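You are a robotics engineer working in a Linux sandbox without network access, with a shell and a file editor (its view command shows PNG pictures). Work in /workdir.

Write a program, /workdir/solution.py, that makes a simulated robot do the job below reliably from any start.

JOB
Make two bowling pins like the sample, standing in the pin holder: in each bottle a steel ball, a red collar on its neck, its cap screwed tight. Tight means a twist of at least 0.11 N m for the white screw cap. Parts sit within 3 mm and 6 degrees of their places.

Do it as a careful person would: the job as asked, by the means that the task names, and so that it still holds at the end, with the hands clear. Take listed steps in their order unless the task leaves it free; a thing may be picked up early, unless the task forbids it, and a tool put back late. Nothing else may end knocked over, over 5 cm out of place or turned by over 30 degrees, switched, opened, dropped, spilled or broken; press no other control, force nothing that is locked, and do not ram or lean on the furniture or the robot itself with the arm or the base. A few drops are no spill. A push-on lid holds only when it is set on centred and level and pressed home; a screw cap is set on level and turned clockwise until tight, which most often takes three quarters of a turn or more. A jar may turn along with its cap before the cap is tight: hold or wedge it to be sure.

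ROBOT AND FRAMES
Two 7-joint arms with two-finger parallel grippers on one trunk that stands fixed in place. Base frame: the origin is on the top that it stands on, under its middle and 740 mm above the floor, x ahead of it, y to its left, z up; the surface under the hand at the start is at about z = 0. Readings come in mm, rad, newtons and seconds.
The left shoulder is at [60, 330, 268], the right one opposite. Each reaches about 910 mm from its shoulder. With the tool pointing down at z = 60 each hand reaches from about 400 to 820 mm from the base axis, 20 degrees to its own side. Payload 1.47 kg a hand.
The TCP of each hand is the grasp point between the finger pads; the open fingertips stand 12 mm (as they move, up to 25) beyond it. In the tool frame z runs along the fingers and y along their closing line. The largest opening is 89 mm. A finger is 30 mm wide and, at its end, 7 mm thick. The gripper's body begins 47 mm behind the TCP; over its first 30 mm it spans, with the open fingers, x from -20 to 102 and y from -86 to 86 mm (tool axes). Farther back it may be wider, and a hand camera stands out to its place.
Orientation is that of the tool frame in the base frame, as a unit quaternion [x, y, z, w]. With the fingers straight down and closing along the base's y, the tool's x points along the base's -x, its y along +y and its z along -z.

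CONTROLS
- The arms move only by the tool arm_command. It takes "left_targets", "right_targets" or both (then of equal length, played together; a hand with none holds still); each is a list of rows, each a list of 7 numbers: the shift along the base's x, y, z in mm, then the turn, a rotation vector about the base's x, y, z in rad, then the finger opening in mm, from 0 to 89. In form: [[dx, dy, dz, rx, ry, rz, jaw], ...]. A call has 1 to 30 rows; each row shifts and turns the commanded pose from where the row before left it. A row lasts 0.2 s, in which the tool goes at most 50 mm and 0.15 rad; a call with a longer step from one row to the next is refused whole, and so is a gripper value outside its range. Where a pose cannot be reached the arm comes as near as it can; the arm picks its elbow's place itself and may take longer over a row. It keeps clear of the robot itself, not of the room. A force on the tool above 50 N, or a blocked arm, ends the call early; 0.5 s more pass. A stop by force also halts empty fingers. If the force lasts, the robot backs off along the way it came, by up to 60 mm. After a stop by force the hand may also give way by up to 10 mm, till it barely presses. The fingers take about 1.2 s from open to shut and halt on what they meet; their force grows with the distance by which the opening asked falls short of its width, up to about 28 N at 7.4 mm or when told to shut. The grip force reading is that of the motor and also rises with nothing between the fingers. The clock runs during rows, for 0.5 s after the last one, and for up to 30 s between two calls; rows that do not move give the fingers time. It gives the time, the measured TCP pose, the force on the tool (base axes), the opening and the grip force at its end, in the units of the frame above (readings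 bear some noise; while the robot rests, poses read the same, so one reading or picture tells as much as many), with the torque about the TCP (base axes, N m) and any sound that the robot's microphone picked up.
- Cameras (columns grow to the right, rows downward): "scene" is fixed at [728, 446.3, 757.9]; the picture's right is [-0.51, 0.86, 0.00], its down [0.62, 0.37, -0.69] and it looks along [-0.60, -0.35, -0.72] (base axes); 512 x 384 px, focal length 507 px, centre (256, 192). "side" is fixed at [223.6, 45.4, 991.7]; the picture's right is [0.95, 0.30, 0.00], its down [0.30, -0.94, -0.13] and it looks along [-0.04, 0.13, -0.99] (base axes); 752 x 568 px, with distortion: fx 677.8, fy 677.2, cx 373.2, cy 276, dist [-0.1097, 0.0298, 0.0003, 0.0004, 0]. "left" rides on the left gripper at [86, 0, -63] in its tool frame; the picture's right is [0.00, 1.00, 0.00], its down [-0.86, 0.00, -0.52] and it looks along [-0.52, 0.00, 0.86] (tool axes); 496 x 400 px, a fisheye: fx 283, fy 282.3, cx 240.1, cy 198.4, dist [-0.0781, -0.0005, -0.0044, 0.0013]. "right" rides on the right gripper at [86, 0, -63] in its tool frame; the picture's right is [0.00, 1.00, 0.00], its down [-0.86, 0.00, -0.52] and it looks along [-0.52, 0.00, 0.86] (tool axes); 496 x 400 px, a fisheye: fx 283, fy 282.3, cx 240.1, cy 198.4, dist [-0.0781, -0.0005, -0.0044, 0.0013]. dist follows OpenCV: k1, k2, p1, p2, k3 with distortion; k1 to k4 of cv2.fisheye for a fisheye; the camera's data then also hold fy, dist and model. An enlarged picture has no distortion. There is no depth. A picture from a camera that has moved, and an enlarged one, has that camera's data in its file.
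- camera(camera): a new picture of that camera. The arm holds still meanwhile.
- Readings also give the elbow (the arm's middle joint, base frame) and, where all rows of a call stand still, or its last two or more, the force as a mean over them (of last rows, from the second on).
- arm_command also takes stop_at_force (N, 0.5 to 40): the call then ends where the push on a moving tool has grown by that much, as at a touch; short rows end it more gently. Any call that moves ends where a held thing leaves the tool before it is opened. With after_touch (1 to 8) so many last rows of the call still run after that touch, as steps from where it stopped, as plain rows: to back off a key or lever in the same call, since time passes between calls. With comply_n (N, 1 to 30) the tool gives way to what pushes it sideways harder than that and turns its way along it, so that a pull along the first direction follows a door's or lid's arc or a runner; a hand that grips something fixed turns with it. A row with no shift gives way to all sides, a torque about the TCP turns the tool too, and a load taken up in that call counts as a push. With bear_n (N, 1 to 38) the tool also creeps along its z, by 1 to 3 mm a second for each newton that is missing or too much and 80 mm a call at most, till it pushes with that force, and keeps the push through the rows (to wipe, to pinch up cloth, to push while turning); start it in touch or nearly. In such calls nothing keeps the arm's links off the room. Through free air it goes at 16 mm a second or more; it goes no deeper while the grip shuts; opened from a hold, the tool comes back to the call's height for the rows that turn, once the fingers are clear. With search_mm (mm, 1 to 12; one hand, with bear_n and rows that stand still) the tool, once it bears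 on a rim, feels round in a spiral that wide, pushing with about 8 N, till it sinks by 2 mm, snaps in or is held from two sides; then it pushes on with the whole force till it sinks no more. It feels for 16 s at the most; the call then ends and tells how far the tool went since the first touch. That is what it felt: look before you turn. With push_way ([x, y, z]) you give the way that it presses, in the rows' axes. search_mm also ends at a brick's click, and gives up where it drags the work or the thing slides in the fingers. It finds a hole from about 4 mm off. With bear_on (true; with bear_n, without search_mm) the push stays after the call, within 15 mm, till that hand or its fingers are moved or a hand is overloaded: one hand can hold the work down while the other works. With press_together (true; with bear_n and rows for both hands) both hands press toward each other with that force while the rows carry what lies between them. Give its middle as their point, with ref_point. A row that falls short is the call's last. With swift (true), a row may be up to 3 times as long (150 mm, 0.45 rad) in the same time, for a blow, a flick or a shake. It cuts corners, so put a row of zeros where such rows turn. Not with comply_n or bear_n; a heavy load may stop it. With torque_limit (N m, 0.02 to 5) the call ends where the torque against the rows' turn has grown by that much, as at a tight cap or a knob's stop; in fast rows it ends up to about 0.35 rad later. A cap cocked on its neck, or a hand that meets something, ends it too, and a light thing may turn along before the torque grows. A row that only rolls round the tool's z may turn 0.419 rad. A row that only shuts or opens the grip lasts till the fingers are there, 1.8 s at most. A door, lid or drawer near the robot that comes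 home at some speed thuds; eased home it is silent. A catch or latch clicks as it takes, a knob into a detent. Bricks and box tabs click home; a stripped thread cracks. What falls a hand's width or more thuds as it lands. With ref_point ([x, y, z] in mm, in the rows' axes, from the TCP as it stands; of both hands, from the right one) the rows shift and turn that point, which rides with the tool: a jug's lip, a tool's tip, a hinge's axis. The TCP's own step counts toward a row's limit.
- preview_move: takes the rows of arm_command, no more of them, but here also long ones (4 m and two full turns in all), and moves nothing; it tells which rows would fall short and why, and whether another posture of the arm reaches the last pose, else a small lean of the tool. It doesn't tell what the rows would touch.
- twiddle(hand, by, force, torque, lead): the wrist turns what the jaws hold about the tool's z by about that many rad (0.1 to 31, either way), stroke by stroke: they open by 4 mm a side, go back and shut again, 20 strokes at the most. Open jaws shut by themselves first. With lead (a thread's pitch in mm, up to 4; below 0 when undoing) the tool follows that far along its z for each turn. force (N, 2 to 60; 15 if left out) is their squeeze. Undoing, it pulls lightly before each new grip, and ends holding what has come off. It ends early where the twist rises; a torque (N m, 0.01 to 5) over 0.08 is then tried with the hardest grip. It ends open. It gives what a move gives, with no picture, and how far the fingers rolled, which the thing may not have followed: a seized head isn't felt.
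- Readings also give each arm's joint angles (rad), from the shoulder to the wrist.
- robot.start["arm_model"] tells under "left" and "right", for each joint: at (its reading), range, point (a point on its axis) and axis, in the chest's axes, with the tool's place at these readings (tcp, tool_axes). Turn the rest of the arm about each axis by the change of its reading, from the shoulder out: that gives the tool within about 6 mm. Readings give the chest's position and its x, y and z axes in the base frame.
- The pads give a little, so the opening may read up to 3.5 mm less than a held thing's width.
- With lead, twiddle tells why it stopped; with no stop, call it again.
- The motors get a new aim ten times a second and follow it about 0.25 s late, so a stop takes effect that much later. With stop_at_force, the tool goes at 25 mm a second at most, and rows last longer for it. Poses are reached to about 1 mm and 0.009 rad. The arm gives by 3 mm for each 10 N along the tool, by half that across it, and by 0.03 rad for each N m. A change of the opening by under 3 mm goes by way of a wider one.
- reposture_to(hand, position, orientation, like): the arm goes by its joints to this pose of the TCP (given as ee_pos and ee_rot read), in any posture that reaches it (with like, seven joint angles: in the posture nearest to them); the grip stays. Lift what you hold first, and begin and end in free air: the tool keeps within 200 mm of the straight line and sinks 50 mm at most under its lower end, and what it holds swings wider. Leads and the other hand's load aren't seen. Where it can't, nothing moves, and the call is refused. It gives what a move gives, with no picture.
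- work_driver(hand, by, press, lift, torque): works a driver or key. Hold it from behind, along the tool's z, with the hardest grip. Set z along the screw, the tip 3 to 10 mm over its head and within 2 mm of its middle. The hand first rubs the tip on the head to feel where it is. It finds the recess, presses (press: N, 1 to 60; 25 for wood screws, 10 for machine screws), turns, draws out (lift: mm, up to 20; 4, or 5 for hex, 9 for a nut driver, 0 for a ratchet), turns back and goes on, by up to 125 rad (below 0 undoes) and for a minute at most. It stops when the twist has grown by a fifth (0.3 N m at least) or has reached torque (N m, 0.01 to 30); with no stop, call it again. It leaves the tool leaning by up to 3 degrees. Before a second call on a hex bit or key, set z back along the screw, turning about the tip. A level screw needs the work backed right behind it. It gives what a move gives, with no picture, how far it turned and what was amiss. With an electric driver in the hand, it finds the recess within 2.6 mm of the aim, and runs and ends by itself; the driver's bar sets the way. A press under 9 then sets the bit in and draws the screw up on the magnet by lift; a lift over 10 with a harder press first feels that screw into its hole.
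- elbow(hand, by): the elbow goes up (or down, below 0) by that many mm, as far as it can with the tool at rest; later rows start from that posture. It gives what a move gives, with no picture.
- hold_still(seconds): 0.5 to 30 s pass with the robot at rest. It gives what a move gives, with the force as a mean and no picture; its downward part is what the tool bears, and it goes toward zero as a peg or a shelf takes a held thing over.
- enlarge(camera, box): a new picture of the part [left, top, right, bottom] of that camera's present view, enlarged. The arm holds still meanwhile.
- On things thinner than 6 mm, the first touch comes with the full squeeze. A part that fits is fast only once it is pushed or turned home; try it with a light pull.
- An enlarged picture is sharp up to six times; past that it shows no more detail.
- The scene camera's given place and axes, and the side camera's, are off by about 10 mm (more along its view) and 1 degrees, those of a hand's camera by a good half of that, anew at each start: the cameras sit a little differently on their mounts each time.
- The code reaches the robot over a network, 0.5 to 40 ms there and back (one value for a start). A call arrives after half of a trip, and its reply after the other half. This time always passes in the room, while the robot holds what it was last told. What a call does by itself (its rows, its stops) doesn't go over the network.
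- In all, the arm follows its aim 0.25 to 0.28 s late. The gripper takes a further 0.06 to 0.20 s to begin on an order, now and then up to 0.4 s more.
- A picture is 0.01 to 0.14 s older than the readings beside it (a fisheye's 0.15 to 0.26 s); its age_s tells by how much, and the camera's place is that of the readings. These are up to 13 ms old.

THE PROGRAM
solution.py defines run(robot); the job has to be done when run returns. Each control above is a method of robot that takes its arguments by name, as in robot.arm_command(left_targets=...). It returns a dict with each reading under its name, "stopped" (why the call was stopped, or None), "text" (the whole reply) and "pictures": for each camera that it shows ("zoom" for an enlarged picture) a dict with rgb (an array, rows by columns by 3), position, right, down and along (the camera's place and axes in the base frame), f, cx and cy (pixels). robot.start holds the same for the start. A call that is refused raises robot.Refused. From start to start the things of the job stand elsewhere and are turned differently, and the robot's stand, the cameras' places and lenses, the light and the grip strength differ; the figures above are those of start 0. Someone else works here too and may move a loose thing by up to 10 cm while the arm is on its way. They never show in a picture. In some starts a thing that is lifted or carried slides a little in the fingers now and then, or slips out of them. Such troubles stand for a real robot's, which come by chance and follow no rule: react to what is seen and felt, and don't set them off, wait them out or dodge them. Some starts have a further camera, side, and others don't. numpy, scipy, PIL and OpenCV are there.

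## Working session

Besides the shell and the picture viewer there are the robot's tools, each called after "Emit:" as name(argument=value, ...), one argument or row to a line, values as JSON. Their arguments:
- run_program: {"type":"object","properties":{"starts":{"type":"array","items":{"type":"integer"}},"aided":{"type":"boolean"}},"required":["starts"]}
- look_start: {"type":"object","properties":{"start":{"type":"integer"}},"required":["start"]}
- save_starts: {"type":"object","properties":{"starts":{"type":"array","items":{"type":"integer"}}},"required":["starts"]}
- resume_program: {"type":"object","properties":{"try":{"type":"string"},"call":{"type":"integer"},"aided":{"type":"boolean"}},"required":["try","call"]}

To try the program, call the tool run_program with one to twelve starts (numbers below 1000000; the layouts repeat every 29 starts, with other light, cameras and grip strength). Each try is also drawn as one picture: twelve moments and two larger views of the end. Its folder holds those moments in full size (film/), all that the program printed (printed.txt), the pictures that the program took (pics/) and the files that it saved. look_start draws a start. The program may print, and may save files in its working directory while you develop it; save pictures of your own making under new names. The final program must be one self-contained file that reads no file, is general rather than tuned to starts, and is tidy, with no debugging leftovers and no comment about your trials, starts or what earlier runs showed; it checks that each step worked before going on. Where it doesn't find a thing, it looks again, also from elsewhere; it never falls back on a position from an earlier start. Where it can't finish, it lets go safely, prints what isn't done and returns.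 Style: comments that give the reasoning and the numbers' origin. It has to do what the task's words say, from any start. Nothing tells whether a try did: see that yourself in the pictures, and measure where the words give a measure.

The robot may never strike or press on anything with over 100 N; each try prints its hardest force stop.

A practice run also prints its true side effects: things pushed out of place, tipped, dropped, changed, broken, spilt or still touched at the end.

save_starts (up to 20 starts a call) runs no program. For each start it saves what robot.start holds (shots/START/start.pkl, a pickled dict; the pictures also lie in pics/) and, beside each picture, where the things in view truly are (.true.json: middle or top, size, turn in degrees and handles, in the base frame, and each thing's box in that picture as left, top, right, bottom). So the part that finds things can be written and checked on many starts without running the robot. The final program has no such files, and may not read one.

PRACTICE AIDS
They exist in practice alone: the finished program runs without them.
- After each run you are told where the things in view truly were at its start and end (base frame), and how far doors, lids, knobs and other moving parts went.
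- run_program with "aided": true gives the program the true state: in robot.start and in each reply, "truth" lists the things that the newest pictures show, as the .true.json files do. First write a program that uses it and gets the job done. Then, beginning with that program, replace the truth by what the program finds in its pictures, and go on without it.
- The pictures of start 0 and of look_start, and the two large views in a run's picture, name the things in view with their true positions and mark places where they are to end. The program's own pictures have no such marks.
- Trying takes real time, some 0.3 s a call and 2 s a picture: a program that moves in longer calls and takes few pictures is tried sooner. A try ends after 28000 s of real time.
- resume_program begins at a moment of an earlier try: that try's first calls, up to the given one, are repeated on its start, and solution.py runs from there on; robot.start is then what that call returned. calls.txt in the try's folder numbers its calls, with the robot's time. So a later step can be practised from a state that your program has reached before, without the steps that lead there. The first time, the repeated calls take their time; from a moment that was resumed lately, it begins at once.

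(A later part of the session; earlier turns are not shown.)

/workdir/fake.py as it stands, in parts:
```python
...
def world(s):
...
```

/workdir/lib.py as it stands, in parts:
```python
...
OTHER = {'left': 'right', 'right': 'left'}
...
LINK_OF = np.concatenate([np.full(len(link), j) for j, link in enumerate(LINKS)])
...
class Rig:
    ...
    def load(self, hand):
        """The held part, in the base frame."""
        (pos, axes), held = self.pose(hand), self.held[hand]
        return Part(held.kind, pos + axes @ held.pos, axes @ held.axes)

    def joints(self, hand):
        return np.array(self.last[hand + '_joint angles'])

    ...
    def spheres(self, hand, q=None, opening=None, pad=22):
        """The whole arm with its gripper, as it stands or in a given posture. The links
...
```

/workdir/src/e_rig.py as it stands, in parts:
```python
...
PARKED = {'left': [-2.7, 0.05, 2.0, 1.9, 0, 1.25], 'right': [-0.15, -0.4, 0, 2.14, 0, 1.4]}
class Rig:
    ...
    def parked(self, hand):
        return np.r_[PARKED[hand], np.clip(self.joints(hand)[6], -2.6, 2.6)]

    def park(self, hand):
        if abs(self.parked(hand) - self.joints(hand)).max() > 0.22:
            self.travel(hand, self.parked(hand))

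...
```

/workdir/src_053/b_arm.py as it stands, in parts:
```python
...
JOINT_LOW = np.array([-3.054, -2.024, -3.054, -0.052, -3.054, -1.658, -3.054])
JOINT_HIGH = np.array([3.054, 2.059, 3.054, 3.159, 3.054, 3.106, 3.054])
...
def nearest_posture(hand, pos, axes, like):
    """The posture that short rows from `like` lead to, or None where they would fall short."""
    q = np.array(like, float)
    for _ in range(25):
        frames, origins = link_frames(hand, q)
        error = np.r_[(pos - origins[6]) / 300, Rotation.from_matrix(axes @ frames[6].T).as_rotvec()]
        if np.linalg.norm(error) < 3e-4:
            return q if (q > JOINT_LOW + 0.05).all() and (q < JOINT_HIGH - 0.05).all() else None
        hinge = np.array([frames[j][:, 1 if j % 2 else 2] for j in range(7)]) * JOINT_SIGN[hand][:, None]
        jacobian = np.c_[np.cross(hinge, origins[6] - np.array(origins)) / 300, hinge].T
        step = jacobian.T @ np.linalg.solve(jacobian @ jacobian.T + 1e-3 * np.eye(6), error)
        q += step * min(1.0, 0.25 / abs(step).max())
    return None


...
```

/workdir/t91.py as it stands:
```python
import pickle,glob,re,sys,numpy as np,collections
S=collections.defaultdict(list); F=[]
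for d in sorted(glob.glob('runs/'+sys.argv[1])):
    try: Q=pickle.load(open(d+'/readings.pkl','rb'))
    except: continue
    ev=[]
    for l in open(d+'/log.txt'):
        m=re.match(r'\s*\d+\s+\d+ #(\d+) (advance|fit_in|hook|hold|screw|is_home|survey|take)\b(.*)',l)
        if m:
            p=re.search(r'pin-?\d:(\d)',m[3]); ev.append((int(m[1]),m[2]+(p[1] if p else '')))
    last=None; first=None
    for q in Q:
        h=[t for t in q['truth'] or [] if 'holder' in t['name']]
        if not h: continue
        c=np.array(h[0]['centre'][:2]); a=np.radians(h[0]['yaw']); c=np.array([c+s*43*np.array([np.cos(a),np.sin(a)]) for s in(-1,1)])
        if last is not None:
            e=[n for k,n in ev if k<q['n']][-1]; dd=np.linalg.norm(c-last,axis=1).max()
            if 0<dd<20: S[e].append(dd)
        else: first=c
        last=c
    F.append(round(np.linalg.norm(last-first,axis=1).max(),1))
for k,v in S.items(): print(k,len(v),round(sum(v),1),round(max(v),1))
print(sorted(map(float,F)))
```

Emit:
run_program(
  starts=[116023,116024,116025,116026,116027,116010,116018,116019,145012,145021,145028,145004],
  aided=true,
)

```text
start 116023: the program ran to its end; ended at 558 s after 357 calls; force stops 0; side effects: none; picture: runs/083_start116023/film.png
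truly, at the start (base frame, mm): empty white bottle middle [382.0, -32.0, 62.0], turned 67.0 degrees; steel ball middle [370.0, 328.0, 14.0], turned -141.0 degrees; red collar middle [159.0, 136.0, 5.0], turned 41.0 degrees; empty white bottle middle [136.0, 232.0, 56.0], turned -105.0 degrees; steel ball middle [377.0, 164.0, 14.0], turned -9.0 degrees; red collar middle [464.0, 231.0, 5.0], turned -60.0 degrees; white screw cap middle [352.0, 415.0, 14.0], turned -115.0 degrees; white screw cap middle [464.0, 57.0, 10.0], turned 109.0 degrees; pin work board middle [310.0, 160.0, 73.0], turned 90.0 degrees; pin holder middle [270.0, 160.0, 15.0], turned 90.0 degrees; red t-shirt middle [348.0, 580.0, 22.0]; folded t-shirt middle [89.0, 550.0, 31.0], turned 91.0 degrees; green long-sleeved shirt middle [319.0, -251.0, 26.0]; folded t-shirt middle [90.0, 558.0, 10.0], turned 89.0 degrees
truly, at the end (base frame, mm): empty white bottle middle [272.0, 117.0, 68.0], turned 95.0 degrees; steel ball middle [270.0, 203.0, 24.0], turned -93.0 degrees; red collar middle [272.0, 118.0, 101.0], turned 39.0 degrees; empty white bottle middle [270.0, 203.0, 68.0], turned -92.0 degrees; steel ball middle [272.0, 117.0, 24.0], turned 19.0 degrees; red collar middle [270.0, 203.0, 101.0], turned -25.0 degrees; white screw cap middle [270.0, 203.0, 118.0], turned 163.0 degrees; white screw cap middle [272.0, 117.0, 118.0], turned -68.0 degrees; red t-shirt middle [348.0, 580.0, 22.0]; green long-sleeved shirt middle [319.0, -251.0, 26.0]; folded t-shirt middle [89.0, 550.0, 31.0], turned 91.0 degrees; folded t-shirt middle [90.0, 558.0, 10.0], turned 89.0 degrees
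Setback: the right hand cannot reach that far
Both pins are made.

start 116024: the program ran to its end; ended at 519 s after 340 calls; force stops 0; side effects: none; picture: runs/083_start116024/film.png
truly, at the start (base frame, mm): empty white bottle middle [402.0, 82.0, 56.0], turned 87.0 degrees; steel ball middle [383.0, 199.0, 8.0], turned -100.0 degrees; red collar middle [202.0, 313.0, 11.0], turned 125.0 degrees; empty white bottle middle [287.0, -117.0, 62.0], turned -44.0 degrees; steel ball middle [312.0, 236.0, 26.0], turned -56.0 degrees; red collar middle [359.0, 308.0, 11.0], turned 144.0 degrees; white screw cap middle [97.0, 207.0, 10.0], turned 149.0 degrees; white screw cap middle [148.0, 9.0, 13.0], turned 17.0 degrees; red t-shirt middle [298.0, 530.0, 22.0]; pin work board middle [260.0, 110.0, 73.0], turned 90.0 degrees; pin holder middle [220.0, 110.0, 15.0], turned 90.0 degrees; folded t-shirt middle [39.0, 500.0, 31.0], turned 91.0 degrees
truly, at the end (base frame, mm): empty white bottle middle [221.0, 154.0, 68.0], turned 116.0 degrees; steel ball middle [220.0, 66.0, 24.0], turned -61.0 degrees; red collar middle [222.0, 154.0, 101.0], turned -150.0 degrees; empty white bottle middle [220.0, 66.0, 68.0], turned 27.0 degrees; steel ball middle [221.0, 154.0, 24.0], turned 126.0 degrees; red collar middle [220.0, 66.0, 101.0], turned 143.0 degrees; white screw cap middle [221.0, 154.0, 118.0], turned -10.0 degrees; white screw cap middle [220.0, 66.0, 118.0], turned 140.0 degrees; red t-shirt middle [298.0, 530.0, 22.0]; green long-sleeved shirt middle [269.0, -301.0, 26.0]
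Both pins are made.

start 116025: the program ran to its end; ended at 507 s after 326 calls; force stops 0; side effects: none; picture: runs/083_start116025/film.png
truly, at the start (base frame, mm): empty white bottle middle [399.0, -32.0, 56.0], turned -49.0 degrees; steel ball middle [377.0, 277.0, 8.0], turned -126.0 degrees; red collar middle [113.0, 230.0, 5.0], turned 71.0 degrees; empty white bottle middle [136.0, -44.0, 56.0], turned 14.0 degrees; steel ball middle [395.0, 76.0, 8.0], turned -104.0 degrees; red collar middle [344.0, 99.0, 11.0], turned -97.0 degrees; white screw cap middle [256.0, 278.0, 16.0], turned -14.0 degrees; white screw cap middle [149.0, 85.0, 13.0], turned 60.0 degrees; pin work board middle [260.0, 110.0, 73.0], turned 90.0 degrees; pin holder middle [220.0, 110.0, 15.0], turned 90.0 degrees; red t-shirt middle [298.0, 530.0, 22.0]
truly, at the end (base frame, mm): empty white bottle middle [221.0, 154.0, 68.0], turned -47.0 degrees; steel ball middle [221.0, 154.0, 24.0], turned 104.0 degrees; red collar middle [221.0, 154.0, 101.0], turned 84.0 degrees; empty white bottle middle [221.0, 69.0, 68.0], turned 50.0 degrees; steel ball middle [221.0, 69.0, 24.0], turned -131.0 degrees; red collar middle [221.0, 69.0, 101.0], turned -67.0 degrees; white screw cap middle [221.0, 154.0, 118.0], turned -156.0 degrees; white screw cap middle [221.0, 69.0, 118.0], turned -133.0 degrees; red t-shirt middle [298.0, 530.0, 22.0]; green long-sleeved shirt middle [269.0, -301.0, 26.0]
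Both pins are made.

start 116026: the program ran to its end; ended at 530 s after 339 calls; force stops 0; side effects: none; picture: runs/083_start116026/film.png
truly, at the start (base frame, mm): empty white bottle middle [382.0, -12.0, 62.0], turned 33.0 degrees; steel ball middle [190.0, 297.0, 8.0], turned -114.0 degrees; red collar middle [341.0, 434.0, 5.0], turned -99.0 degrees; empty white bottle middle [403.0, 147.0, 62.0], turned -171.0 degrees; steel ball middle [352.0, 123.0, 14.0], turned 129.0 degrees; red collar middle [143.0, 182.0, 5.0], turned -105.0 degrees; white screw cap middle [154.0, 71.0, 10.0], turned 70.0 degrees; white screw cap middle [408.0, 368.0, 16.0], turned -18.0 degrees; pin work board middle [310.0, 160.0, 73.0], turned 90.0 degrees; red t-shirt middle [348.0, 580.0, 22.0]; pin holder middle [270.0, 160.0, 15.0], turned 90.0 degrees; green long-sleeved shirt middle [319.0, -251.0, 26.0]; folded t-shirt middle [89.0, 550.0, 31.0], turned 91.0 degrees; folded t-shirt middle [90.0, 558.0, 10.0], turned 89.0 degrees
truly, at the end (base frame, mm): empty white bottle middle [272.0, 117.0, 68.0], turned 27.0 degrees; steel ball middle [271.0, 204.0, 24.0], turned -158.0 degrees; red collar middle [270.0, 205.0, 101.0], turned -141.0 degrees; empty white bottle middle [271.0, 204.0, 68.0], turned -177.0 degrees; steel ball middle [272.0, 117.0, 24.0], turned 139.0 degrees; red collar middle [271.0, 117.0, 101.0], turned -111.0 degrees; white screw cap middle [272.0, 117.0, 118.0], turned -135.0 degrees; white screw cap middle [271.0, 204.0, 118.0], turned 128.0 degrees; red t-shirt middle [348.0, 580.0, 22.0]; green long-sleeved shirt middle [319.0, -251.0, 26.0]; folded t-shirt middle [89.0, 550.0, 31.0], turned 91.0 degrees;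 folded t-shirt middle [90.0, 558.0, 10.0], turned 89.0 degrees
Both pins are made.

start 116027: the program ran to its end; ended at 605 s after 367 calls; force stops 0; side effects: none; picture: runs/083_start116027/film.png
truly, at the start (base frame, mm): empty white bottle middle [278.0, 125.0, 62.0], turned 102.0 degrees; steel ball middle [196.0, 228.0, 8.0], turned 166.0 degrees; red collar middle [452.0, 206.0, 5.0], turned -2.0 degrees; empty white bottle middle [355.0, 57.0, 62.0], turned -177.0 degrees; steel ball middle [335.0, 341.0, 14.0], turned -79.0 degrees; red collar middle [458.0, 328.0, 5.0], turned -35.0 degrees; white screw cap middle [420.0, 102.0, 13.0], turned -26.0 degrees; white screw cap middle [97.0, 429.0, 10.0], turned 94.0 degrees; red t-shirt middle [348.0, 680.0, 22.0]; green long-sleeved shirt middle [319.0, -151.0, 26.0]; pin work board middle [310.0, 260.0, 73.0], turned 90.0 degrees; pin holder middle [270.0, 260.0, 15.0], turned 90.0 degrees; folded t-shirt middle [89.0, 650.0, 31.0], turned 91.0 degrees; folded t-shirt middle [89.0, 658.0, 10.0], turned 89.0 degrees
truly, at the end (base frame, mm): empty white bottle middle [271.0, 304.0, 68.0], turned 115.0 degrees; steel ball middle [270.0, 217.0, 24.0], turned 135.0 degrees; red collar middle [269.0, 217.0, 101.0], turned 16.0 degrees; empty white bottle middle [270.0, 217.0, 68.0], turned -168.0 degrees; steel ball middle [271.0, 304.0, 24.0], turned 14.0 degrees; red collar middle [271.0, 303.0, 101.0], turned -108.0 degrees; white screw cap middle [270.0, 217.0, 118.0], turned -168.0 degrees; white screw cap middle [85.0, 368.0, 10.0], turned 94.0 degrees; red t-shirt middle [348.0, 680.0, 22.0]; green long-sleeved shirt middle [319.0, -151.0, 26.0]; folded t-shirt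 middle [89.0, 650.0, 31.0], turned 91.0 degrees; folded t-shirt middle [89.0, 658.0, 10.0], turned 89.0 degrees
Setback: the left hand did not get hold of the cap
Setback: no cap was found
Setback: no cap was found
Setback: no cap was found
Not done for one pin: put the cap in, tighten the cap

start 116010: the program ran to its end; ended at 526 s after 326 calls; force stops 0; side effects: none; picture: runs/083_start116010/film.png
truly, at the start (base frame, mm): empty white bottle middle [363.0, 123.0, 62.0], turned -108.0 degrees; steel ball middle [287.0, 403.0, 14.0], turned -167.0 degrees; red collar middle [466.0, 296.0, 5.0], turned -169.0 degrees; empty white bottle middle [431.0, 53.0, 56.0], turned 81.0 degrees; steel ball middle [349.0, 284.0, 26.0], turned -65.0 degrees; red collar middle [139.0, 135.0, 5.0], turned -175.0 degrees; white screw cap middle [229.0, 371.0, 16.0], turned 18.0 degrees; white screw cap middle [414.0, 192.0, 15.0], turned 70.0 degrees; red t-shirt middle [348.0, 580.0, 22.0]; pin work board middle [310.0, 160.0, 73.0], turned 90.0 degrees; pin holder middle [270.0, 160.0, 15.0], turned 90.0 degrees; green long-sleeved shirt middle [319.0, -251.0, 26.0]; folded t-shirt middle [89.0, 550.0, 31.0], turned 91.0 degrees; folded t-shirt middle [89.0, 558.0, 10.0], turned 89.0 degrees
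truly, at the end (base frame, mm): empty white bottle middle [269.0, 203.0, 68.0], turned -78.0 degrees; steel ball middle [269.0, 203.0, 24.0], turned 176.0 degrees; red collar middle [270.0, 203.0, 101.0], turned 168.0 degrees; empty white bottle middle [270.0, 118.0, 68.0], turned 127.0 degrees; steel ball middle [270.0, 118.0, 24.0], turned 23.0 degrees; red collar middle [271.0, 117.0, 101.0], turned 177.0 degrees; white screw cap middle [269.0, 203.0, 118.0], turned -154.0 degrees; white screw cap middle [270.0, 118.0, 118.0], turned -130.0 degrees; red t-shirt middle [348.0, 580.0, 22.0]; green long-sleeved shirt middle [319.0, -251.0, 26.0]; folded t-shirt middle [89.0, 550.0, 31.0], turned 91.0 degrees; folded t-shirt middle [89.0, 558.0, 10.0], turned 89.0 degrees
Both pins are made.

start 116018: the program ran to its end; ended at 520 s after 329 calls; force stops 0; side effects: none; picture: runs/083_start116018/film.png
truly, at the start (base frame, mm): empty white bottle middle [354.0, -48.0, 62.0], turned -18.0 degrees; steel ball middle [408.0, 234.0, 14.0], turned 167.0 degrees; red collar middle [155.0, 265.0, 5.0], turned 79.0 degrees; empty white bottle middle [376.0, 337.0, 62.0], turned 131.0 degrees; steel ball middle [175.0, 78.0, 8.0], turned -137.0 degrees; red collar middle [465.0, 246.0, 5.0], turned 52.0 degrees; white screw cap middle [449.0, 102.0, 10.0], turned -90.0 degrees; white screw cap middle [220.0, 279.0, 16.0], turned 1.0 degrees; red t-shirt middle [348.0, 580.0, 22.0]; pin work board middle [310.0, 160.0, 73.0], turned 90.0 degrees; pin holder middle [270.0, 160.0, 15.0], turned 90.0 degrees; green long-sleeved shirt middle [319.0, -251.0, 26.0]; folded t-shirt middle [89.0, 550.0, 31.0], turned 91.0 degrees
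truly, at the end (base frame, mm): empty white bottle middle [269.0, 117.0, 68.0], turned 29.0 degrees; steel ball middle [271.0, 203.0, 24.0], turned 149.0 degrees; red collar middle [271.0, 203.0, 101.0], turned 79.0 degrees; empty white bottle middle [271.0, 203.0, 68.0], turned 126.0 degrees; steel ball middle [269.0, 117.0, 24.0], turned 131.0 degrees; red collar middle [269.0, 117.0, 101.0], turned 23.0 degrees; white screw cap middle [269.0, 117.0, 118.0], turned 97.0 degrees; white screw cap middle [271.0, 203.0, 118.0], turned -170.0 degrees; red t-shirt middle [348.0, 580.0, 22.0]; green long-sleeved shirt middle [319.0, -251.0, 26.0]; folded t-shirt middle [89.0, 550.0, 31.0], turned 91.0 degrees; folded t-shirt middle [89.0, 558.0, 10.0], turned 89.0 degrees
Both pins are made.

start 116019: the program ran to its end; ended at 505 s after 324 calls; force stops 0; side effects: none; picture: runs/083_start116019/film.png
truly, at the start (base frame, mm): empty white bottle middle [341.0, 136.0, 62.0], turned 26.0 degrees; steel ball middle [132.0, 44.0, 8.0], turned 49.0 degrees; red collar middle [110.0, 234.0, 5.0], turned -30.0 degrees; empty white bottle middle [392.0, 253.0, 56.0], turned -177.0 degrees; steel ball middle [381.0, 73.0, 8.0], turned -82.0 degrees; red collar middle [372.0, 375.0, 9.0], turned 160.0 degrees; white screw cap middle [352.0, 309.0, 16.0], turned 164.0 degrees; white screw cap middle [286.0, 270.0, 16.0], turned -91.0 degrees; red t-shirt middle [298.0, 630.0, 22.0]; pin work board middle [260.0, 210.0, 73.0], turned 90.0 degrees; green long-sleeved shirt middle [269.0, -201.0, 26.0]; pin holder middle [220.0, 210.0, 15.0], turned 90.0 degrees
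truly, at the end (base frame, mm): empty white bottle middle [221.0, 169.0, 68.0], turned 25.0 degrees; steel ball middle [221.0, 169.0, 24.0], turned -143.0 degrees; red collar middle [221.0, 169.0, 101.0], turned -31.0 degrees; empty white bottle middle [220.0, 253.0, 68.0], turned -149.0 degrees; steel ball middle [220.0, 253.0, 24.0], turned -100.0 degrees; red collar middle [221.0, 253.0, 101.0], turned -155.0 degrees; white screw cap middle [220.0, 253.0, 118.0], turned 74.0 degrees; white screw cap middle [221.0, 169.0, 118.0], turned 114.0 degrees; red t-shirt middle [298.0, 630.0, 22.0]; green long-sleeved shirt middle [269.0, -201.0, 26.0]
Both pins are made.

start 145012: the program ran to its end; ended at 550 s after 334 calls; force stops 0; side effects: none; picture: runs/083_start145012/film.png
truly, at the start (base frame, mm): empty white bottle middle [117.0, 111.0, 56.0], turned -165.0 degrees; steel ball middle [225.0, 475.0, 14.0], turned 85.0 degrees; red collar middle [31.0, 464.0, 5.0], turned -146.0 degrees; empty white bottle middle [84.0, 216.0, 56.0], turned -154.0 degrees; steel ball middle [258.0, 584.0, 8.0], turned 2.0 degrees; red collar middle [113.0, 407.0, 5.0], turned -95.0 degrees; white screw cap middle [379.0, 388.0, 10.0], turned 10.0 degrees; white screw cap middle [326.0, 239.0, 16.0], turned 13.0 degrees; folded t-shirt middle [39.0, 700.0, 31.0], turned 91.0 degrees; folded t-shirt middle [40.0, 708.0, 10.0], turned 89.0 degrees; green long-sleeved shirt middle [269.0, -101.0, 26.0]; red t-shirt middle [298.0, 730.0, 22.0]; pin work board middle [260.0, 310.0, 73.0], turned 90.0 degrees
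truly, at the end (base frame, mm): empty white bottle middle [223.0, 269.0, 68.0], turned -155.0 degrees; steel ball middle [223.0, 269.0, 24.0], turned 112.0 degrees; red collar middle [222.0, 354.0, 101.0], turned 167.0 degrees; empty white bottle middle [221.0, 354.0, 68.0], turned -165.0 degrees; steel ball middle [221.0, 354.0, 24.0], turned -82.0 degrees; red collar middle [222.0, 269.0, 101.0], turned -112.0 degrees; white screw cap middle [221.0, 354.0, 118.0], turned 131.0 degrees; white screw cap middle [223.0, 269.0, 118.0], turned -55.0 degrees; red t-shirt middle [298.0, 730.0, 22.0]; green long-sleeved shirt middle [269.0, -101.0, 26.0]
Both pins are made.

start 145021: the program ran to its end; ended at 531 s after 340 calls; force stops 0; side effects: none; picture: runs/083_start145021/film.png
truly, at the start (base frame, mm): empty white bottle middle [486.0, 23.0, 19.0], turned 93.0 degrees; steel ball middle [179.0, 169.0, 8.0], turned -160.0 degrees; red collar middle [169.0, 301.0, 5.0], turned 8.0 degrees; empty white bottle middle [369.0, 187.0, 62.0], turned -90.0 degrees; steel ball middle [319.0, 408.0, 14.0], turned 31.0 degrees; red collar middle [201.0, 389.0, 9.0], turned 72.0 degrees; white screw cap middle [435.0, 150.0, 10.0], turned -154.0 degrees; white screw cap middle [370.0, 386.0, 16.0], turned -154.0 degrees; red t-shirt middle [348.0, 580.0, 22.0]; pin work board middle [310.0, 160.0, 73.0], turned 90.0 degrees; pin holder middle [270.0, 160.0, 15.0], turned 90.0 degrees; folded t-shirt middle [89.0, 550.0, 31.0], turned 91.0 degrees; folded t-shirt middle [90.0, 558.0, 10.0], turned 89.0 degrees
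truly, at the end (base frame, mm): empty white bottle middle [271.0, 117.0, 68.0], turned -123.0 degrees; steel ball middle [271.0, 117.0, 24.0], turned 128.0 degrees; red collar middle [272.0, 117.0, 101.0], turned 51.0 degrees; empty white bottle middle [270.0, 204.0, 68.0], turned -90.0 degrees; steel ball middle [270.0, 204.0, 24.0], turned -36.0 degrees; red collar middle [270.0, 204.0, 101.0], turned 72.0 degrees; white screw cap middle [271.0, 117.0, 118.0], turned 33.0 degrees; white screw cap middle [270.0, 204.0, 118.0], turned -8.0 degrees; red t-shirt middle [348.0, 580.0, 22.0]; green long-sleeved shirt middle [319.0, -251.0, 26.0]; folded t-shirt middle [89.0, 550.0, 31.0], turned 91.0 degrees; folded t-shirt middle [90.0, 558.0, 10.0], turned 89.0 degrees
Both pins are made.

start 145028: the program ran to its end; ended at 616 s after 365 calls; force stops 0; side effects: none; picture: runs/083_start145028/film.png
truly, at the start (base frame, mm): empty white bottle middle [381.0, 169.0, 56.0], turned -90.0 degrees; steel ball middle [388.0, 404.0, 8.0], turned -44.0 degrees; red collar middle [358.0, 485.0, 11.0], turned 124.0 degrees; empty white bottle middle [250.0, 103.0, 62.0], turned 63.0 degrees; steel ball middle [113.0, 192.0, 8.0], turned -90.0 degrees; red collar middle [314.0, 332.0, 11.0], turned 34.0 degrees; white screw cap middle [398.0, 579.0, 10.0], turned -77.0 degrees; white screw cap middle [74.0, 452.0, 10.0], turned 146.0 degrees; green long-sleeved shirt middle [269.0, -101.0, 26.0]; pin holder middle [220.0, 310.0, 15.0], turned 90.0 degrees; pin work board middle [260.0, 310.0, 73.0], turned 90.0 degrees; red t-shirt middle [298.0, 730.0, 22.0]
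truly, at the end (base frame, mm): empty white bottle middle [219.0, 355.0, 68.0], turned -46.0 degrees; steel ball middle [219.0, 355.0, 24.0], turned -127.0 degrees; red collar middle [220.0, 354.0, 101.0], turned 99.0 degrees; empty white bottle middle [220.0, 270.0, 68.0], turned 66.0 degrees; steel ball middle [220.0, 270.0, 24.0], turned -70.0 degrees; red collar middle [220.0, 269.0, 101.0], turned 59.0 degrees; white screw cap middle [220.0, 355.0, 118.0], turned 6.0 degrees; white screw cap middle [220.0, 270.0, 118.0], turned -157.0 degrees; red t-shirt middle [298.0, 730.0, 22.0]; green long-sleeved shirt middle [269.0, -101.0, 26.0]
Setback: the collar slipped out of the left hand
Both pins are made.

start 145004: the program ran to its end; ended at 601 s after 375 calls; force stops 0; side effects: none; picture: runs/083_start145004/film.png
truly, at the start (base frame, mm): empty white bottle middle [457.0, 204.0, 56.0], turned 149.0 degrees; steel ball middle [201.0, 239.0, 8.0], turned 22.0 degrees; red collar middle [120.0, 233.0, 5.0], turned 141.0 degrees; empty white bottle middle [403.0, -5.0, 62.0], turned 33.0 degrees; steel ball middle [181.0, 121.0, 8.0], turned 163.0 degrees; red collar middle [390.0, 385.0, 11.0], turned 20.0 degrees; white screw cap middle [307.0, -56.0, 16.0], turned -141.0 degrees; white screw cap middle [282.0, 420.0, 13.0], turned -163.0 degrees; red t-shirt middle [348.0, 580.0, 22.0]; pin work board middle [310.0, 160.0, 73.0], turned 90.0 degrees; pin holder middle [270.0, 160.0, 15.0], turned 90.0 degrees; green long-sleeved shirt middle [319.0, -251.0, 26.0]; folded t-shirt middle [89.0, 550.0, 31.0], turned 91.0 degrees; folded t-shirt middle [89.0, 558.0, 10.0], turned 89.0 degrees
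truly, at the end (base frame, mm): empty white bottle middle [272.0, 204.0, 68.0], turned 173.0 degrees; steel ball middle [272.0, 204.0, 24.0], turned 13.0 degrees; red collar middle [270.0, 119.0, 101.0], turned -122.0 degrees; empty white bottle middle [270.0, 119.0, 68.0], turned 84.0 degrees; steel ball middle [270.0, 119.0, 24.0], turned 165.0 degrees; red collar middle [272.0, 204.0, 101.0], turned -23.0 degrees; white screw cap middle [270.0, 119.0, 118.0], turned 40.0 degrees; white screw cap middle [272.0, 204.0, 118.0], turned 16.0 degrees; red t-shirt middle [348.0, 580.0, 22.0]; green long-sleeved shirt middle [319.0, -251.0, 26.0]; folded t-shirt middle [89.0, 550.0, 31.0], turned 91.0 degrees; folded t-shirt middle [89.0, 558.0, 10.0], turned 89.0 degrees
Setback: the right hand did not get hold of the cap
Both pins are made.
```

```bash
cd /workdir && python3 t91.py '083_*'; python3 t91.py '082_*' | tail -1
```

```text
fit_in0 2 1.8 1.0
hook3 11 18.4 2.9
hold4 7 9.1 1.4
screw4 29 39.6 4.0
[0.0, 0.0, 0.8, 1.0, 1.3, 1.4, 1.4, 2.0, 2.0, 2.7, 2.7, 2.9]
[1.0, 1.3, 1.3, 1.3, 2.8, 2.8, 2.9, 3.0, 3.4, 3.6, 4.1, 5.3]
```

```bash
cd /workdir && grep -v " fit " runs/083_start116023/log.txt | grep -B12 -A8 "SETBACK in advance" | cut -c1-330
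```

```text
 246  287 #208       arm r 2  [266.6, 204.6, 165.3] F [1.4, 0.0, 0.2] Tz 0.01 0.0 w 30.6 q7 -2.236  
 246  288 #209       arm r 2  [267.3, 203.9, 164.2] F [0.0, -0.2, 0.0] Tz 0.0 0.03 w 30.6 q7 -2.238  
 247  289 #210       arm r 3 {'stop_at_force': 6.0} [267.5, 204.0, 159.6] F [-0.2, -0.1, 0.4] Tz -0.02 -0.01 w 30.6 q7 -2.244  
 248  290 #211       arm r 2 {'stop_at_force': 6.0} [271.4, 204.6, 158.7] F [0.1, 0.0, -0.4] Tz 0.01 -0.01 w 30.6 q7 -2.239  
 249  291 #212       arm r 4 {'stop_at_force': 6.0} [283.5, 203.6, 152.4] F [-0.9, -0.3, 0.5] Tz 0.02 0.02 w 30.6 q7 -2.265  
 249  292 #213       arm r 2 {'stop_at_force': 6.0} [281.6, 203.5, 149.7] F [-0.5, -0.3, 0.4] Tz -0.01 0.01 w 30.6 q7 -2.264  
 251  294 #214       arm r 8 {'bear_n': 4.0} [281.9, 203.8, 144.1] F [0.26, -0.01, 2.43] Tz -0.01 0.02 w 30.6 q7 -2.269  
 252  295 #215       arm r 1  [282.1, 203.7, 142.2] F [0.04, -0.16, 1.31] Tz 0.01 0.04 w 45.0 q7 -2.265  
 253  297 #216       arm r 5  [309.6, 204.2, 167.0] F [0.3, 0.2, 0.8] Tz 0.01 0.06 w 45.0 q7 -2.204  
 253  298 #217       arm r 3  [324.3, 202.8, 197.0] F [0.8, -0.7, -0.5] Tz 0.0 0.02 w 45.0 q7 -2.082  ['right hand out of reach, approached as far as the arm can: row 2 (row 2: the arm is stretched; short by 9.0 mm and 0.0 rad)']
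 253  299 #218       arm r 2  [325.2, 201.8, 197.8] F [0.2, 0.7, 0.9] Tz 0.02 -0.01 w 45.0 q7 -2.079  ['right hand out of reach, approached as far as the arm can: row 1 (row 1: the arm is stretched; short by 7.0 mm and 0.0 rad)']
 253  299 #218 SETBACK in fit_in the right hand cannot reach that far
 253  299 #218 SETBACK in advance the right hand cannot reach that far
 253  299 #218 clear_away
 255  302 #219       rep r 0  [418.2, -383.6, 330.6] F [-0.2, -0.1, -0.5] Tz 0.02 0.03 w 45.0 q7 -2.079  
 255  302 #219 survey 1
 255  304 #220       rep r 0  [274.7, 191.0, 290.3] F [0.4, -0.3, -0.4] Tz 0.0 0.0 w 45.0 q7 -0.97  
 258  308 #222       rep r 0  [455.0, 59.9, 290.3] F [-0.9, -0.4, -0.5] Tz 0.02 0.0 w 45.0 q7 0.424  
 260  310 #224       rep r 0  [354.7, 160.4, 279.9] F [-0.1, 0.1, 0.5] Tz 0.02 -0.01 w 45.0 q7 0.562  
 262  313 #226       rep r 0  [315.5, 79.6, 299.8] F [-0.3, 0.1, -0.7] Tz -0.01 -0.01 w 45.0 q7 2.436  
 266  319 #228       rep r 0  [254.9, 20.3, 290.2] F [0.3, 0.1, 0.5] Tz -0.02 -0.04 w 45.0 q7 -2.513  
```

```bash
cd /workdir && python3 - <<'EOF'
import pickle
Q=pickle.load(open('runs/083_start116023/readings.pkl','rb'))
for q in Q:
    if 213<q['n']<219: print(q['n'],q['right_joint angles'])
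EOF
grep -h "out of reach" runs/07[5-7]_*/log.txt runs/08[23]_*/log.txt | sed 's/.*(row [0-9]*: //; s/short by.*//' | sort | uniq -c; grep -c REFUSED runs/07[5-7]_*/log.txt runs/08[23]_*/log.txt | grep -v ":0" | tr '\n' ' '; grep -h PREVIEW runs/08[23]_*/log.txt | cut -c1-170
```

```text
214 [0.801, 0.949, 0.171, 1.031, 0.569, 1.751, -2.269]
215 [0.801, 0.962, 0.171, 1.019, 0.569, 1.759, -2.265]
216 [0.777, 1.058, 0.185, 0.784, 0.555, 1.89, -2.204]
217 [0.75, 1.201, 0.321, 0.463, 0.466, 2.04, -2.082]
218 [0.75, 1.208, 0.325, 0.449, 0.464, 2.049, -2.079]
      9 the arm is stretched; 
     12 the arm would meet the other arm; 
      6 the arm would meet the robot's body; 
runs/075_start29002/log.txt:1 runs/075_start29008/log.txt:1 runs/075_start29020/log.txt:1 runs/077_start87011/log.txt:1 runs/083_start145021/log.txt:1 
```

```bash
cd /workdir && for f in runs/07[5-7]_*/log.txt runs/08[23]_*/log.txt; do awk -v f=$f '/ #[0-9]+ [a-z]/{ctx=$4" "$5} /out of reach/{s=$0; sub(/.*\(row [0-9]*: /,"",s); print substr(f,6,16),$3,ctx,$5,$6,s}' $f; done | cut -c1-140
```

```text
075_start29003/l #333 clear_away  r 15 the arm is stretched; short by 5.0 mm and 0.0 rad)']
075_start29011/l #108 take left l 5 the arm would meet the robot's body; short by 4.0 mm and 0.0 rad)"]
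075_start29012/l #135 take left l 5 the arm would meet the robot's body; short by 4.0 mm and 0.0 rad)"]
075_start29019/l #326 clear_away  r 15 the arm is stretched; short by 4.0 mm and 0.0 rad)']
076_start58005/l #331 clear_away  r 15 the arm is stretched; short by 5.0 mm and 0.0 rad)']
076_start58007/l #324 clear_away  r 15 the arm is stretched; short by 5.0 mm and 0.0 rad)']
076_start58014/l #214 hook right r 2 the arm would meet the other arm; short by 5.0 mm and 0.0 rad)']
076_start58014/l #219 hook right r 3 the arm would meet the other arm; short by 3.0 mm and 0.017 rad)']
076_start58014/l #220 hook right r 3 the arm would meet the other arm; short by 5.0 mm and 0.017 rad)']
077_start87011/l #110 take left l 4 the arm would meet the robot's body; short by 5.0 mm and 0.0 rad)"]
077_start87012/l #137 take left l 4 the arm would meet the robot's body; short by 4.0 mm and 0.0 rad)"]
077_start87021/l #130 take right r 12 the arm would meet the robot's body; short by 4.0 mm and 0.0 rad)"]
082_start116009/ #330 screw ('right', r 6 the arm would meet the other arm; short by 3.0 mm and 0.0 rad)']
082_start116013/ #329 clear_away  r 15 the arm is stretched; short by 4.0 mm and 0.0 rad)']
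082_start116014/ #212 hook right r 5 the arm would meet the other arm; short by 4.0 mm and 0.052 rad)']
082_start116014/ #213 hook right r 2 the arm would meet the other arm; short by 5.0 mm and 0.0 rad)']
082_start116014/ #214 hook right r 2 the arm would meet the other arm; short by 5.0 mm and 0.0 rad)']
082_start116014/ #215 hook right r 2 the arm would meet the other arm; short by 5.0 mm and 0.0 rad)']
082_start116014/ #216 hook right r 2 the arm would meet the other arm; short by 5.0 mm and 0.0 rad)']
082_start116014/ #217 hook right r 2 the arm would meet the other arm; short by 5.0 mm and 0.0 rad)']
082_start116014/ #218 hook right r 4 the arm would meet the other arm; short by 4.0 mm and 0.017 rad)']
082_start116014/ #219 hook right r 4 the arm would meet the other arm; short by 5.0 mm and 0.017 rad)']
083_start116018/ #328 clear_away  r 15 the arm is stretched; short by 3.0 mm and 0.0 rad)']
083_start116019/ #323 clear_away  r 15 the arm is stretched; short by 4.0 mm and 0.0 rad)']
083_start116023/ #217 hook right r 3 the arm is stretched; short by 9.0 mm and 0.0 rad)']
083_start116023/ #218 hook right r 2 the arm is stretched; short by 7.0 mm and 0.0 rad)']
083_start145012/ #127 take left l 5 the arm would meet the robot's body; short by 3.0 mm and 0.0 rad)"]
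```

```bash
cd /workdir && grep -v " fit " runs/082_start116014/log.txt | sed -n '/#207 /,/#226 /p' | cut -c1-150; cat > t97.py <<'EOF'
from fake import *
for run,n,hand in (('082_start116014',213,'right'),('082_start116014',219,'right'),('076_start58014',214,'right'),('082_start116009',330,'right'),('077_start87021',130,'right')):
    q=[q for q in pickle.load(open(f'runs/{run}/readings.pkl','rb')) if q['n']==n][0]
    t,rig=world(14); rig.last=q
    A=rig.spheres(hand,pad=0); B=rig.spheres(OTHER[hand],pad=0)
    D=cdist(A[:,:3],B[:,:3])-A[:,3:]-B[:,3]
    L=np.r_[LINK_OF,np.full(len(A)-len(LINK_OF),9)]
    out=[]
    for a in np.unique(L):
        for b in np.unique(L):
            d=D[np.ix_(L==a,L==b)]; i,j=np.unravel_index(d.argmin(),d.shape); out.append((round(d.min()),int(a),int(b),A[L==a][i].round(),B[L==b][j].round()))
    print(run,n,rig.joints(hand),rig.joints(OTHER[hand]))
    for o in sorted(out,key=lambda o:o[0])[:2]: print('    ',*o)
EOF
python3 t97.py
```

```text
 254  296 #207       arm r 1  [397.2, 249.5, 33.7] F [0.07, -0.1, -0.07] Tz -0.01 0.01 w 31.0 q7 2.595  
 255  297 #208       arm r 5 {'stop_at_force': 15} [397.1, 251.6, 48.0] F [-0.6, -0.2, -0.1] Tz 0.01 0.01 w 31.0 q7 2.597  
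 256  299 #209       arm r 4  [397.6, 249.0, 120.1] F [0.3, 0.7, -0.3] Tz 0.01 0.0 w 31.0 q7 2.595  
 256  299 #209 fit_in right pin1:3 
 258  300 #210       rep r 0  [271.0, 302.7, 183.9] F [0.3, 0.3, -0.9] Tz -0.01 0.02 w 31.0 q7 1.784  
 259  300 #211 hook right pin1:3 
 260  302 #212       arm r 5  [260.2, 307.9, 164.8] F [0.7, -0.6, -0.5] Tz 0.0 -0.07 w 31.0 q7 1.923  ['right hand out of reach, approached as far as 
 260  303 #213       arm r 2  [260.6, 307.9, 165.0] F [0.1, 1.2, -0.2] Tz 0.01 -0.02 w 31.0 q7 1.923  ['right hand out of reach, approached as far as 
 260  304 #214       arm r 2  [260.6, 307.9, 165.0] F [-0.1, 0.0, 0.2] Tz 0.03 0.0 w 31.0 q7 1.923  ['right hand out of reach, approached as far as th
 261  304 #215       arm r 2  [260.6, 307.9, 165.0] F [0.6, 0.0, -0.4] Tz -0.03 0.05 w 31.0 q7 1.923  ['right hand out of reach, approached as far as 
 261  305 #216       arm r 2  [260.6, 307.9, 165.0] F [0.1, -0.5, -0.1] Tz -0.01 0.02 w 31.0 q7 1.923  ['right hand out of reach, approached as far as
 262  306 #217       arm r 2  [260.6, 307.9, 165.0] F [0.3, 0.0, -0.2] Tz 0.04 0.01 w 31.0 q7 1.923  ['right hand out of reach, approached as far as t
 262  306 #218       arm r 4 {'stop_at_force': 6.0} [260.6, 307.9, 165.0] F [0.0, -1.1, 0.1] Tz -0.02 -0.01 w 31.0 q7 1.923  ['right hand out of reach
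 263  307 #219       arm r 4 {'stop_at_force': 6.0} [260.6, 307.9, 165.0] F [-0.2, 0.7, -0.2] Tz 0.04 -0.01 w 31.0 q7 1.923  ['right hand out of reach
 264  309 #220       arm r 6 {'stop_at_force': 6.0} [270.0, 302.6, 149.8] F [0.0, 0.4, 0.1] Tz 0.01 0.01 w 31.0 q7 1.815  
 265  310 #221       arm r 2 {'stop_at_force': 6.0} [270.1, 302.6, 146.5] F [0.4, 0.2, -0.2] Tz 0.01 -0.03 w 31.0 q7 1.815  
 268  312 #222       arm r 8 {'bear_n': 4.0} [269.9, 303.1, 140.4] F [0.01, -0.15, 2.29] Tz 0.03 0.02 w 31.0 q7 1.817  
 269  314 #223       arm r 1  [269.9, 303.1, 140.4] F [0.33, -0.22, -0.16] Tz -0.05 -0.01 w 44.8 q7 1.817  
 269  315 #224       arm r 5  [269.1, 302.6, 176.0] F [0.2, 0.1, 0.1] Tz 0.01 -0.01 w 44.8 q7 1.813  
 270  316 #225       arm r 3  [265.9, 304.7, 225.8] F [0.4, -0.1, 0.5] Tz 0.0 -0.01 w 44.8 q7 1.812  
 270  316 #225 is_home pin1:3 cap right
 271  316 #226 advance pin-1:4
082_start116014 213 [ 1.42  0.91 -0.1   0.89 -0.24  1.45  1.92] [-2.55  0.07  1.86  1.9  -0.02  1.25 -2.48]
     21 5 1 [190. 348. 398.  42.] [ 93. 392. 378.  46.]
     31 9 1 [211. 336. 330.  50.] [ 97. 390. 308.  47.]
082_start116014 219 [ 1.42  0.91 -0.1   0.89 -0.24  1.45  1.92] [-2.55  0.07  1.86  1.9  -0.02  1.25 -2.48]
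     21 5 1 [190. 348. 398.  42.] [ 93. 392. 378.  46.]
     31 9 1 [211. 336. 330.  50.] [ 97. 390. 308.  47.]
076_start58014 214 [ 1.43  0.93 -0.11  0.86 -0.21  1.46  1.91] [-2.55  0.07  1.86  1.9  -0.03  1.25 -2.45]
     23 5 1 [192. 349. 399.  42.] [ 92. 393. 378.  46.]
     31 9 1 [212. 338. 331.  50.] [ 97. 390. 308.  47.]
082_start116009 330 [ 1.    0.33  0.32  1.72 -0.11  1.12  0.89] [-1.22  1.07  1.07  2.4  -0.16  1.43 -2.25]
     22 9 0 [189. 260. 253.  10.] [126. 306. 268.  48.]
     36 9 9 [217. 232. 182.   4.] [277. 239. 174.  22.]
077_start87021 130 [1.27 0.92 0.07 1.18 0.18 1.2  0.92] [-2.71  0.04  2.01  1.9   0.    1.25  2.56]
     30 9 0 [150. 328.  37.   4.] [ 60. 330.   0.  64.]
     69 5 0 [222. 317. 232.  40.] [ 89. 394. 268.  48.]
```

```bash
cd /workdir && cat > /tmp/e.py <<'EOF'
import sys; sys.path.insert(0,'/workdir'); from ed import *
sub('e_rig.py','''        return np.r_[PARKED[hand], np.clip(self.joints(hand)[6], -2.6, 2.6)]
''','''        """An arm's idle posture. The robot only comes near to the one asked for; from then on the real one counts."""
        goal = np.r_[PARKED[hand], np.clip(self.joints(hand)[6], -2.6, 2.6)]
        return goal if abs(goal - self.joints(hand)).max() > 0.22 else self.joints(hand)
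''')
sub('e_rig.py','''        if abs(self.parked(hand) - self.joints(hand)).max() > 0.22:
''','''        if (self.parked(hand) != self.joints(hand)).any():
''')
sub('b_arm.py','''            return q if (q > JOINT_LOW + 0.05).all() and (q < JOINT_HIGH - 0.05).all() else None
''','''            bent = q[3] > 0.6  # the elbow is straight at 0.4
            return q if bent and (q > JOINT_LOW + 0.05).all() and (q < JOINT_HIGH - 0.05).all() else None
''')
EOF
python3 /tmp/e.py; python3 build.py dev; awk 'length>120{print FILENAME": "FNR}' src/*.py; cat dryall.sh; time bash dryall.sh
```

```text
1954 lines
(OMP_NUM_THREADS=1 python3 dry.py ${1:-$(seq 0 2 28)} > /tmp/d0.txt 2>&1 &  OMP_NUM_THREADS=1 python3 dry.py ${2:-$(seq 1 2 28)} > /tmp/d1.txt 2>&1; wait); cat /tmp/d0.txt /tmp/d1.txt | tr '\n' ' ' | sed "s/Both pins are made./ok/g; s/'//g; s/  */ /g; s/{rep: //g; s/, arm: /+/g; s/, pic: [0-9]*}//g" | cut -c1-2000
0: ok 47+195 8s 2: ok 47+195 7s 4: ok 52+195 9s 6: ok 49+191 8s 8: ok 51+195 7s 10: ok 48+195 8s 12: ok 50+200 8s 14: ok 46+195 8s 16: ok 49+195 7s 18: ok 51+195 7s 20: ok 48+191 8s 22: ok 50+195 8s 24: ok 49+191 9s 26: ok 54+195 8s 28: ok 53+200 8s 1: ok 48+195 9s 3: ok 47+191 9s 5: ok 47+195 8s 7: ok 48+195 7s 9: ok 47+191 7s 11: ok 61+191 8s 13: ok 51+191 7s 15: ok 46+191 7s 17: ok 46+191 7s 19: ok 50+191 7s 21: ok 51+195 7s 23: ok 45+195 7s 25: ok 49+191 8s 27: ok 51+195 8s 
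real	1m56.920s
user	3m29.566s
sys	0m1.506s
```

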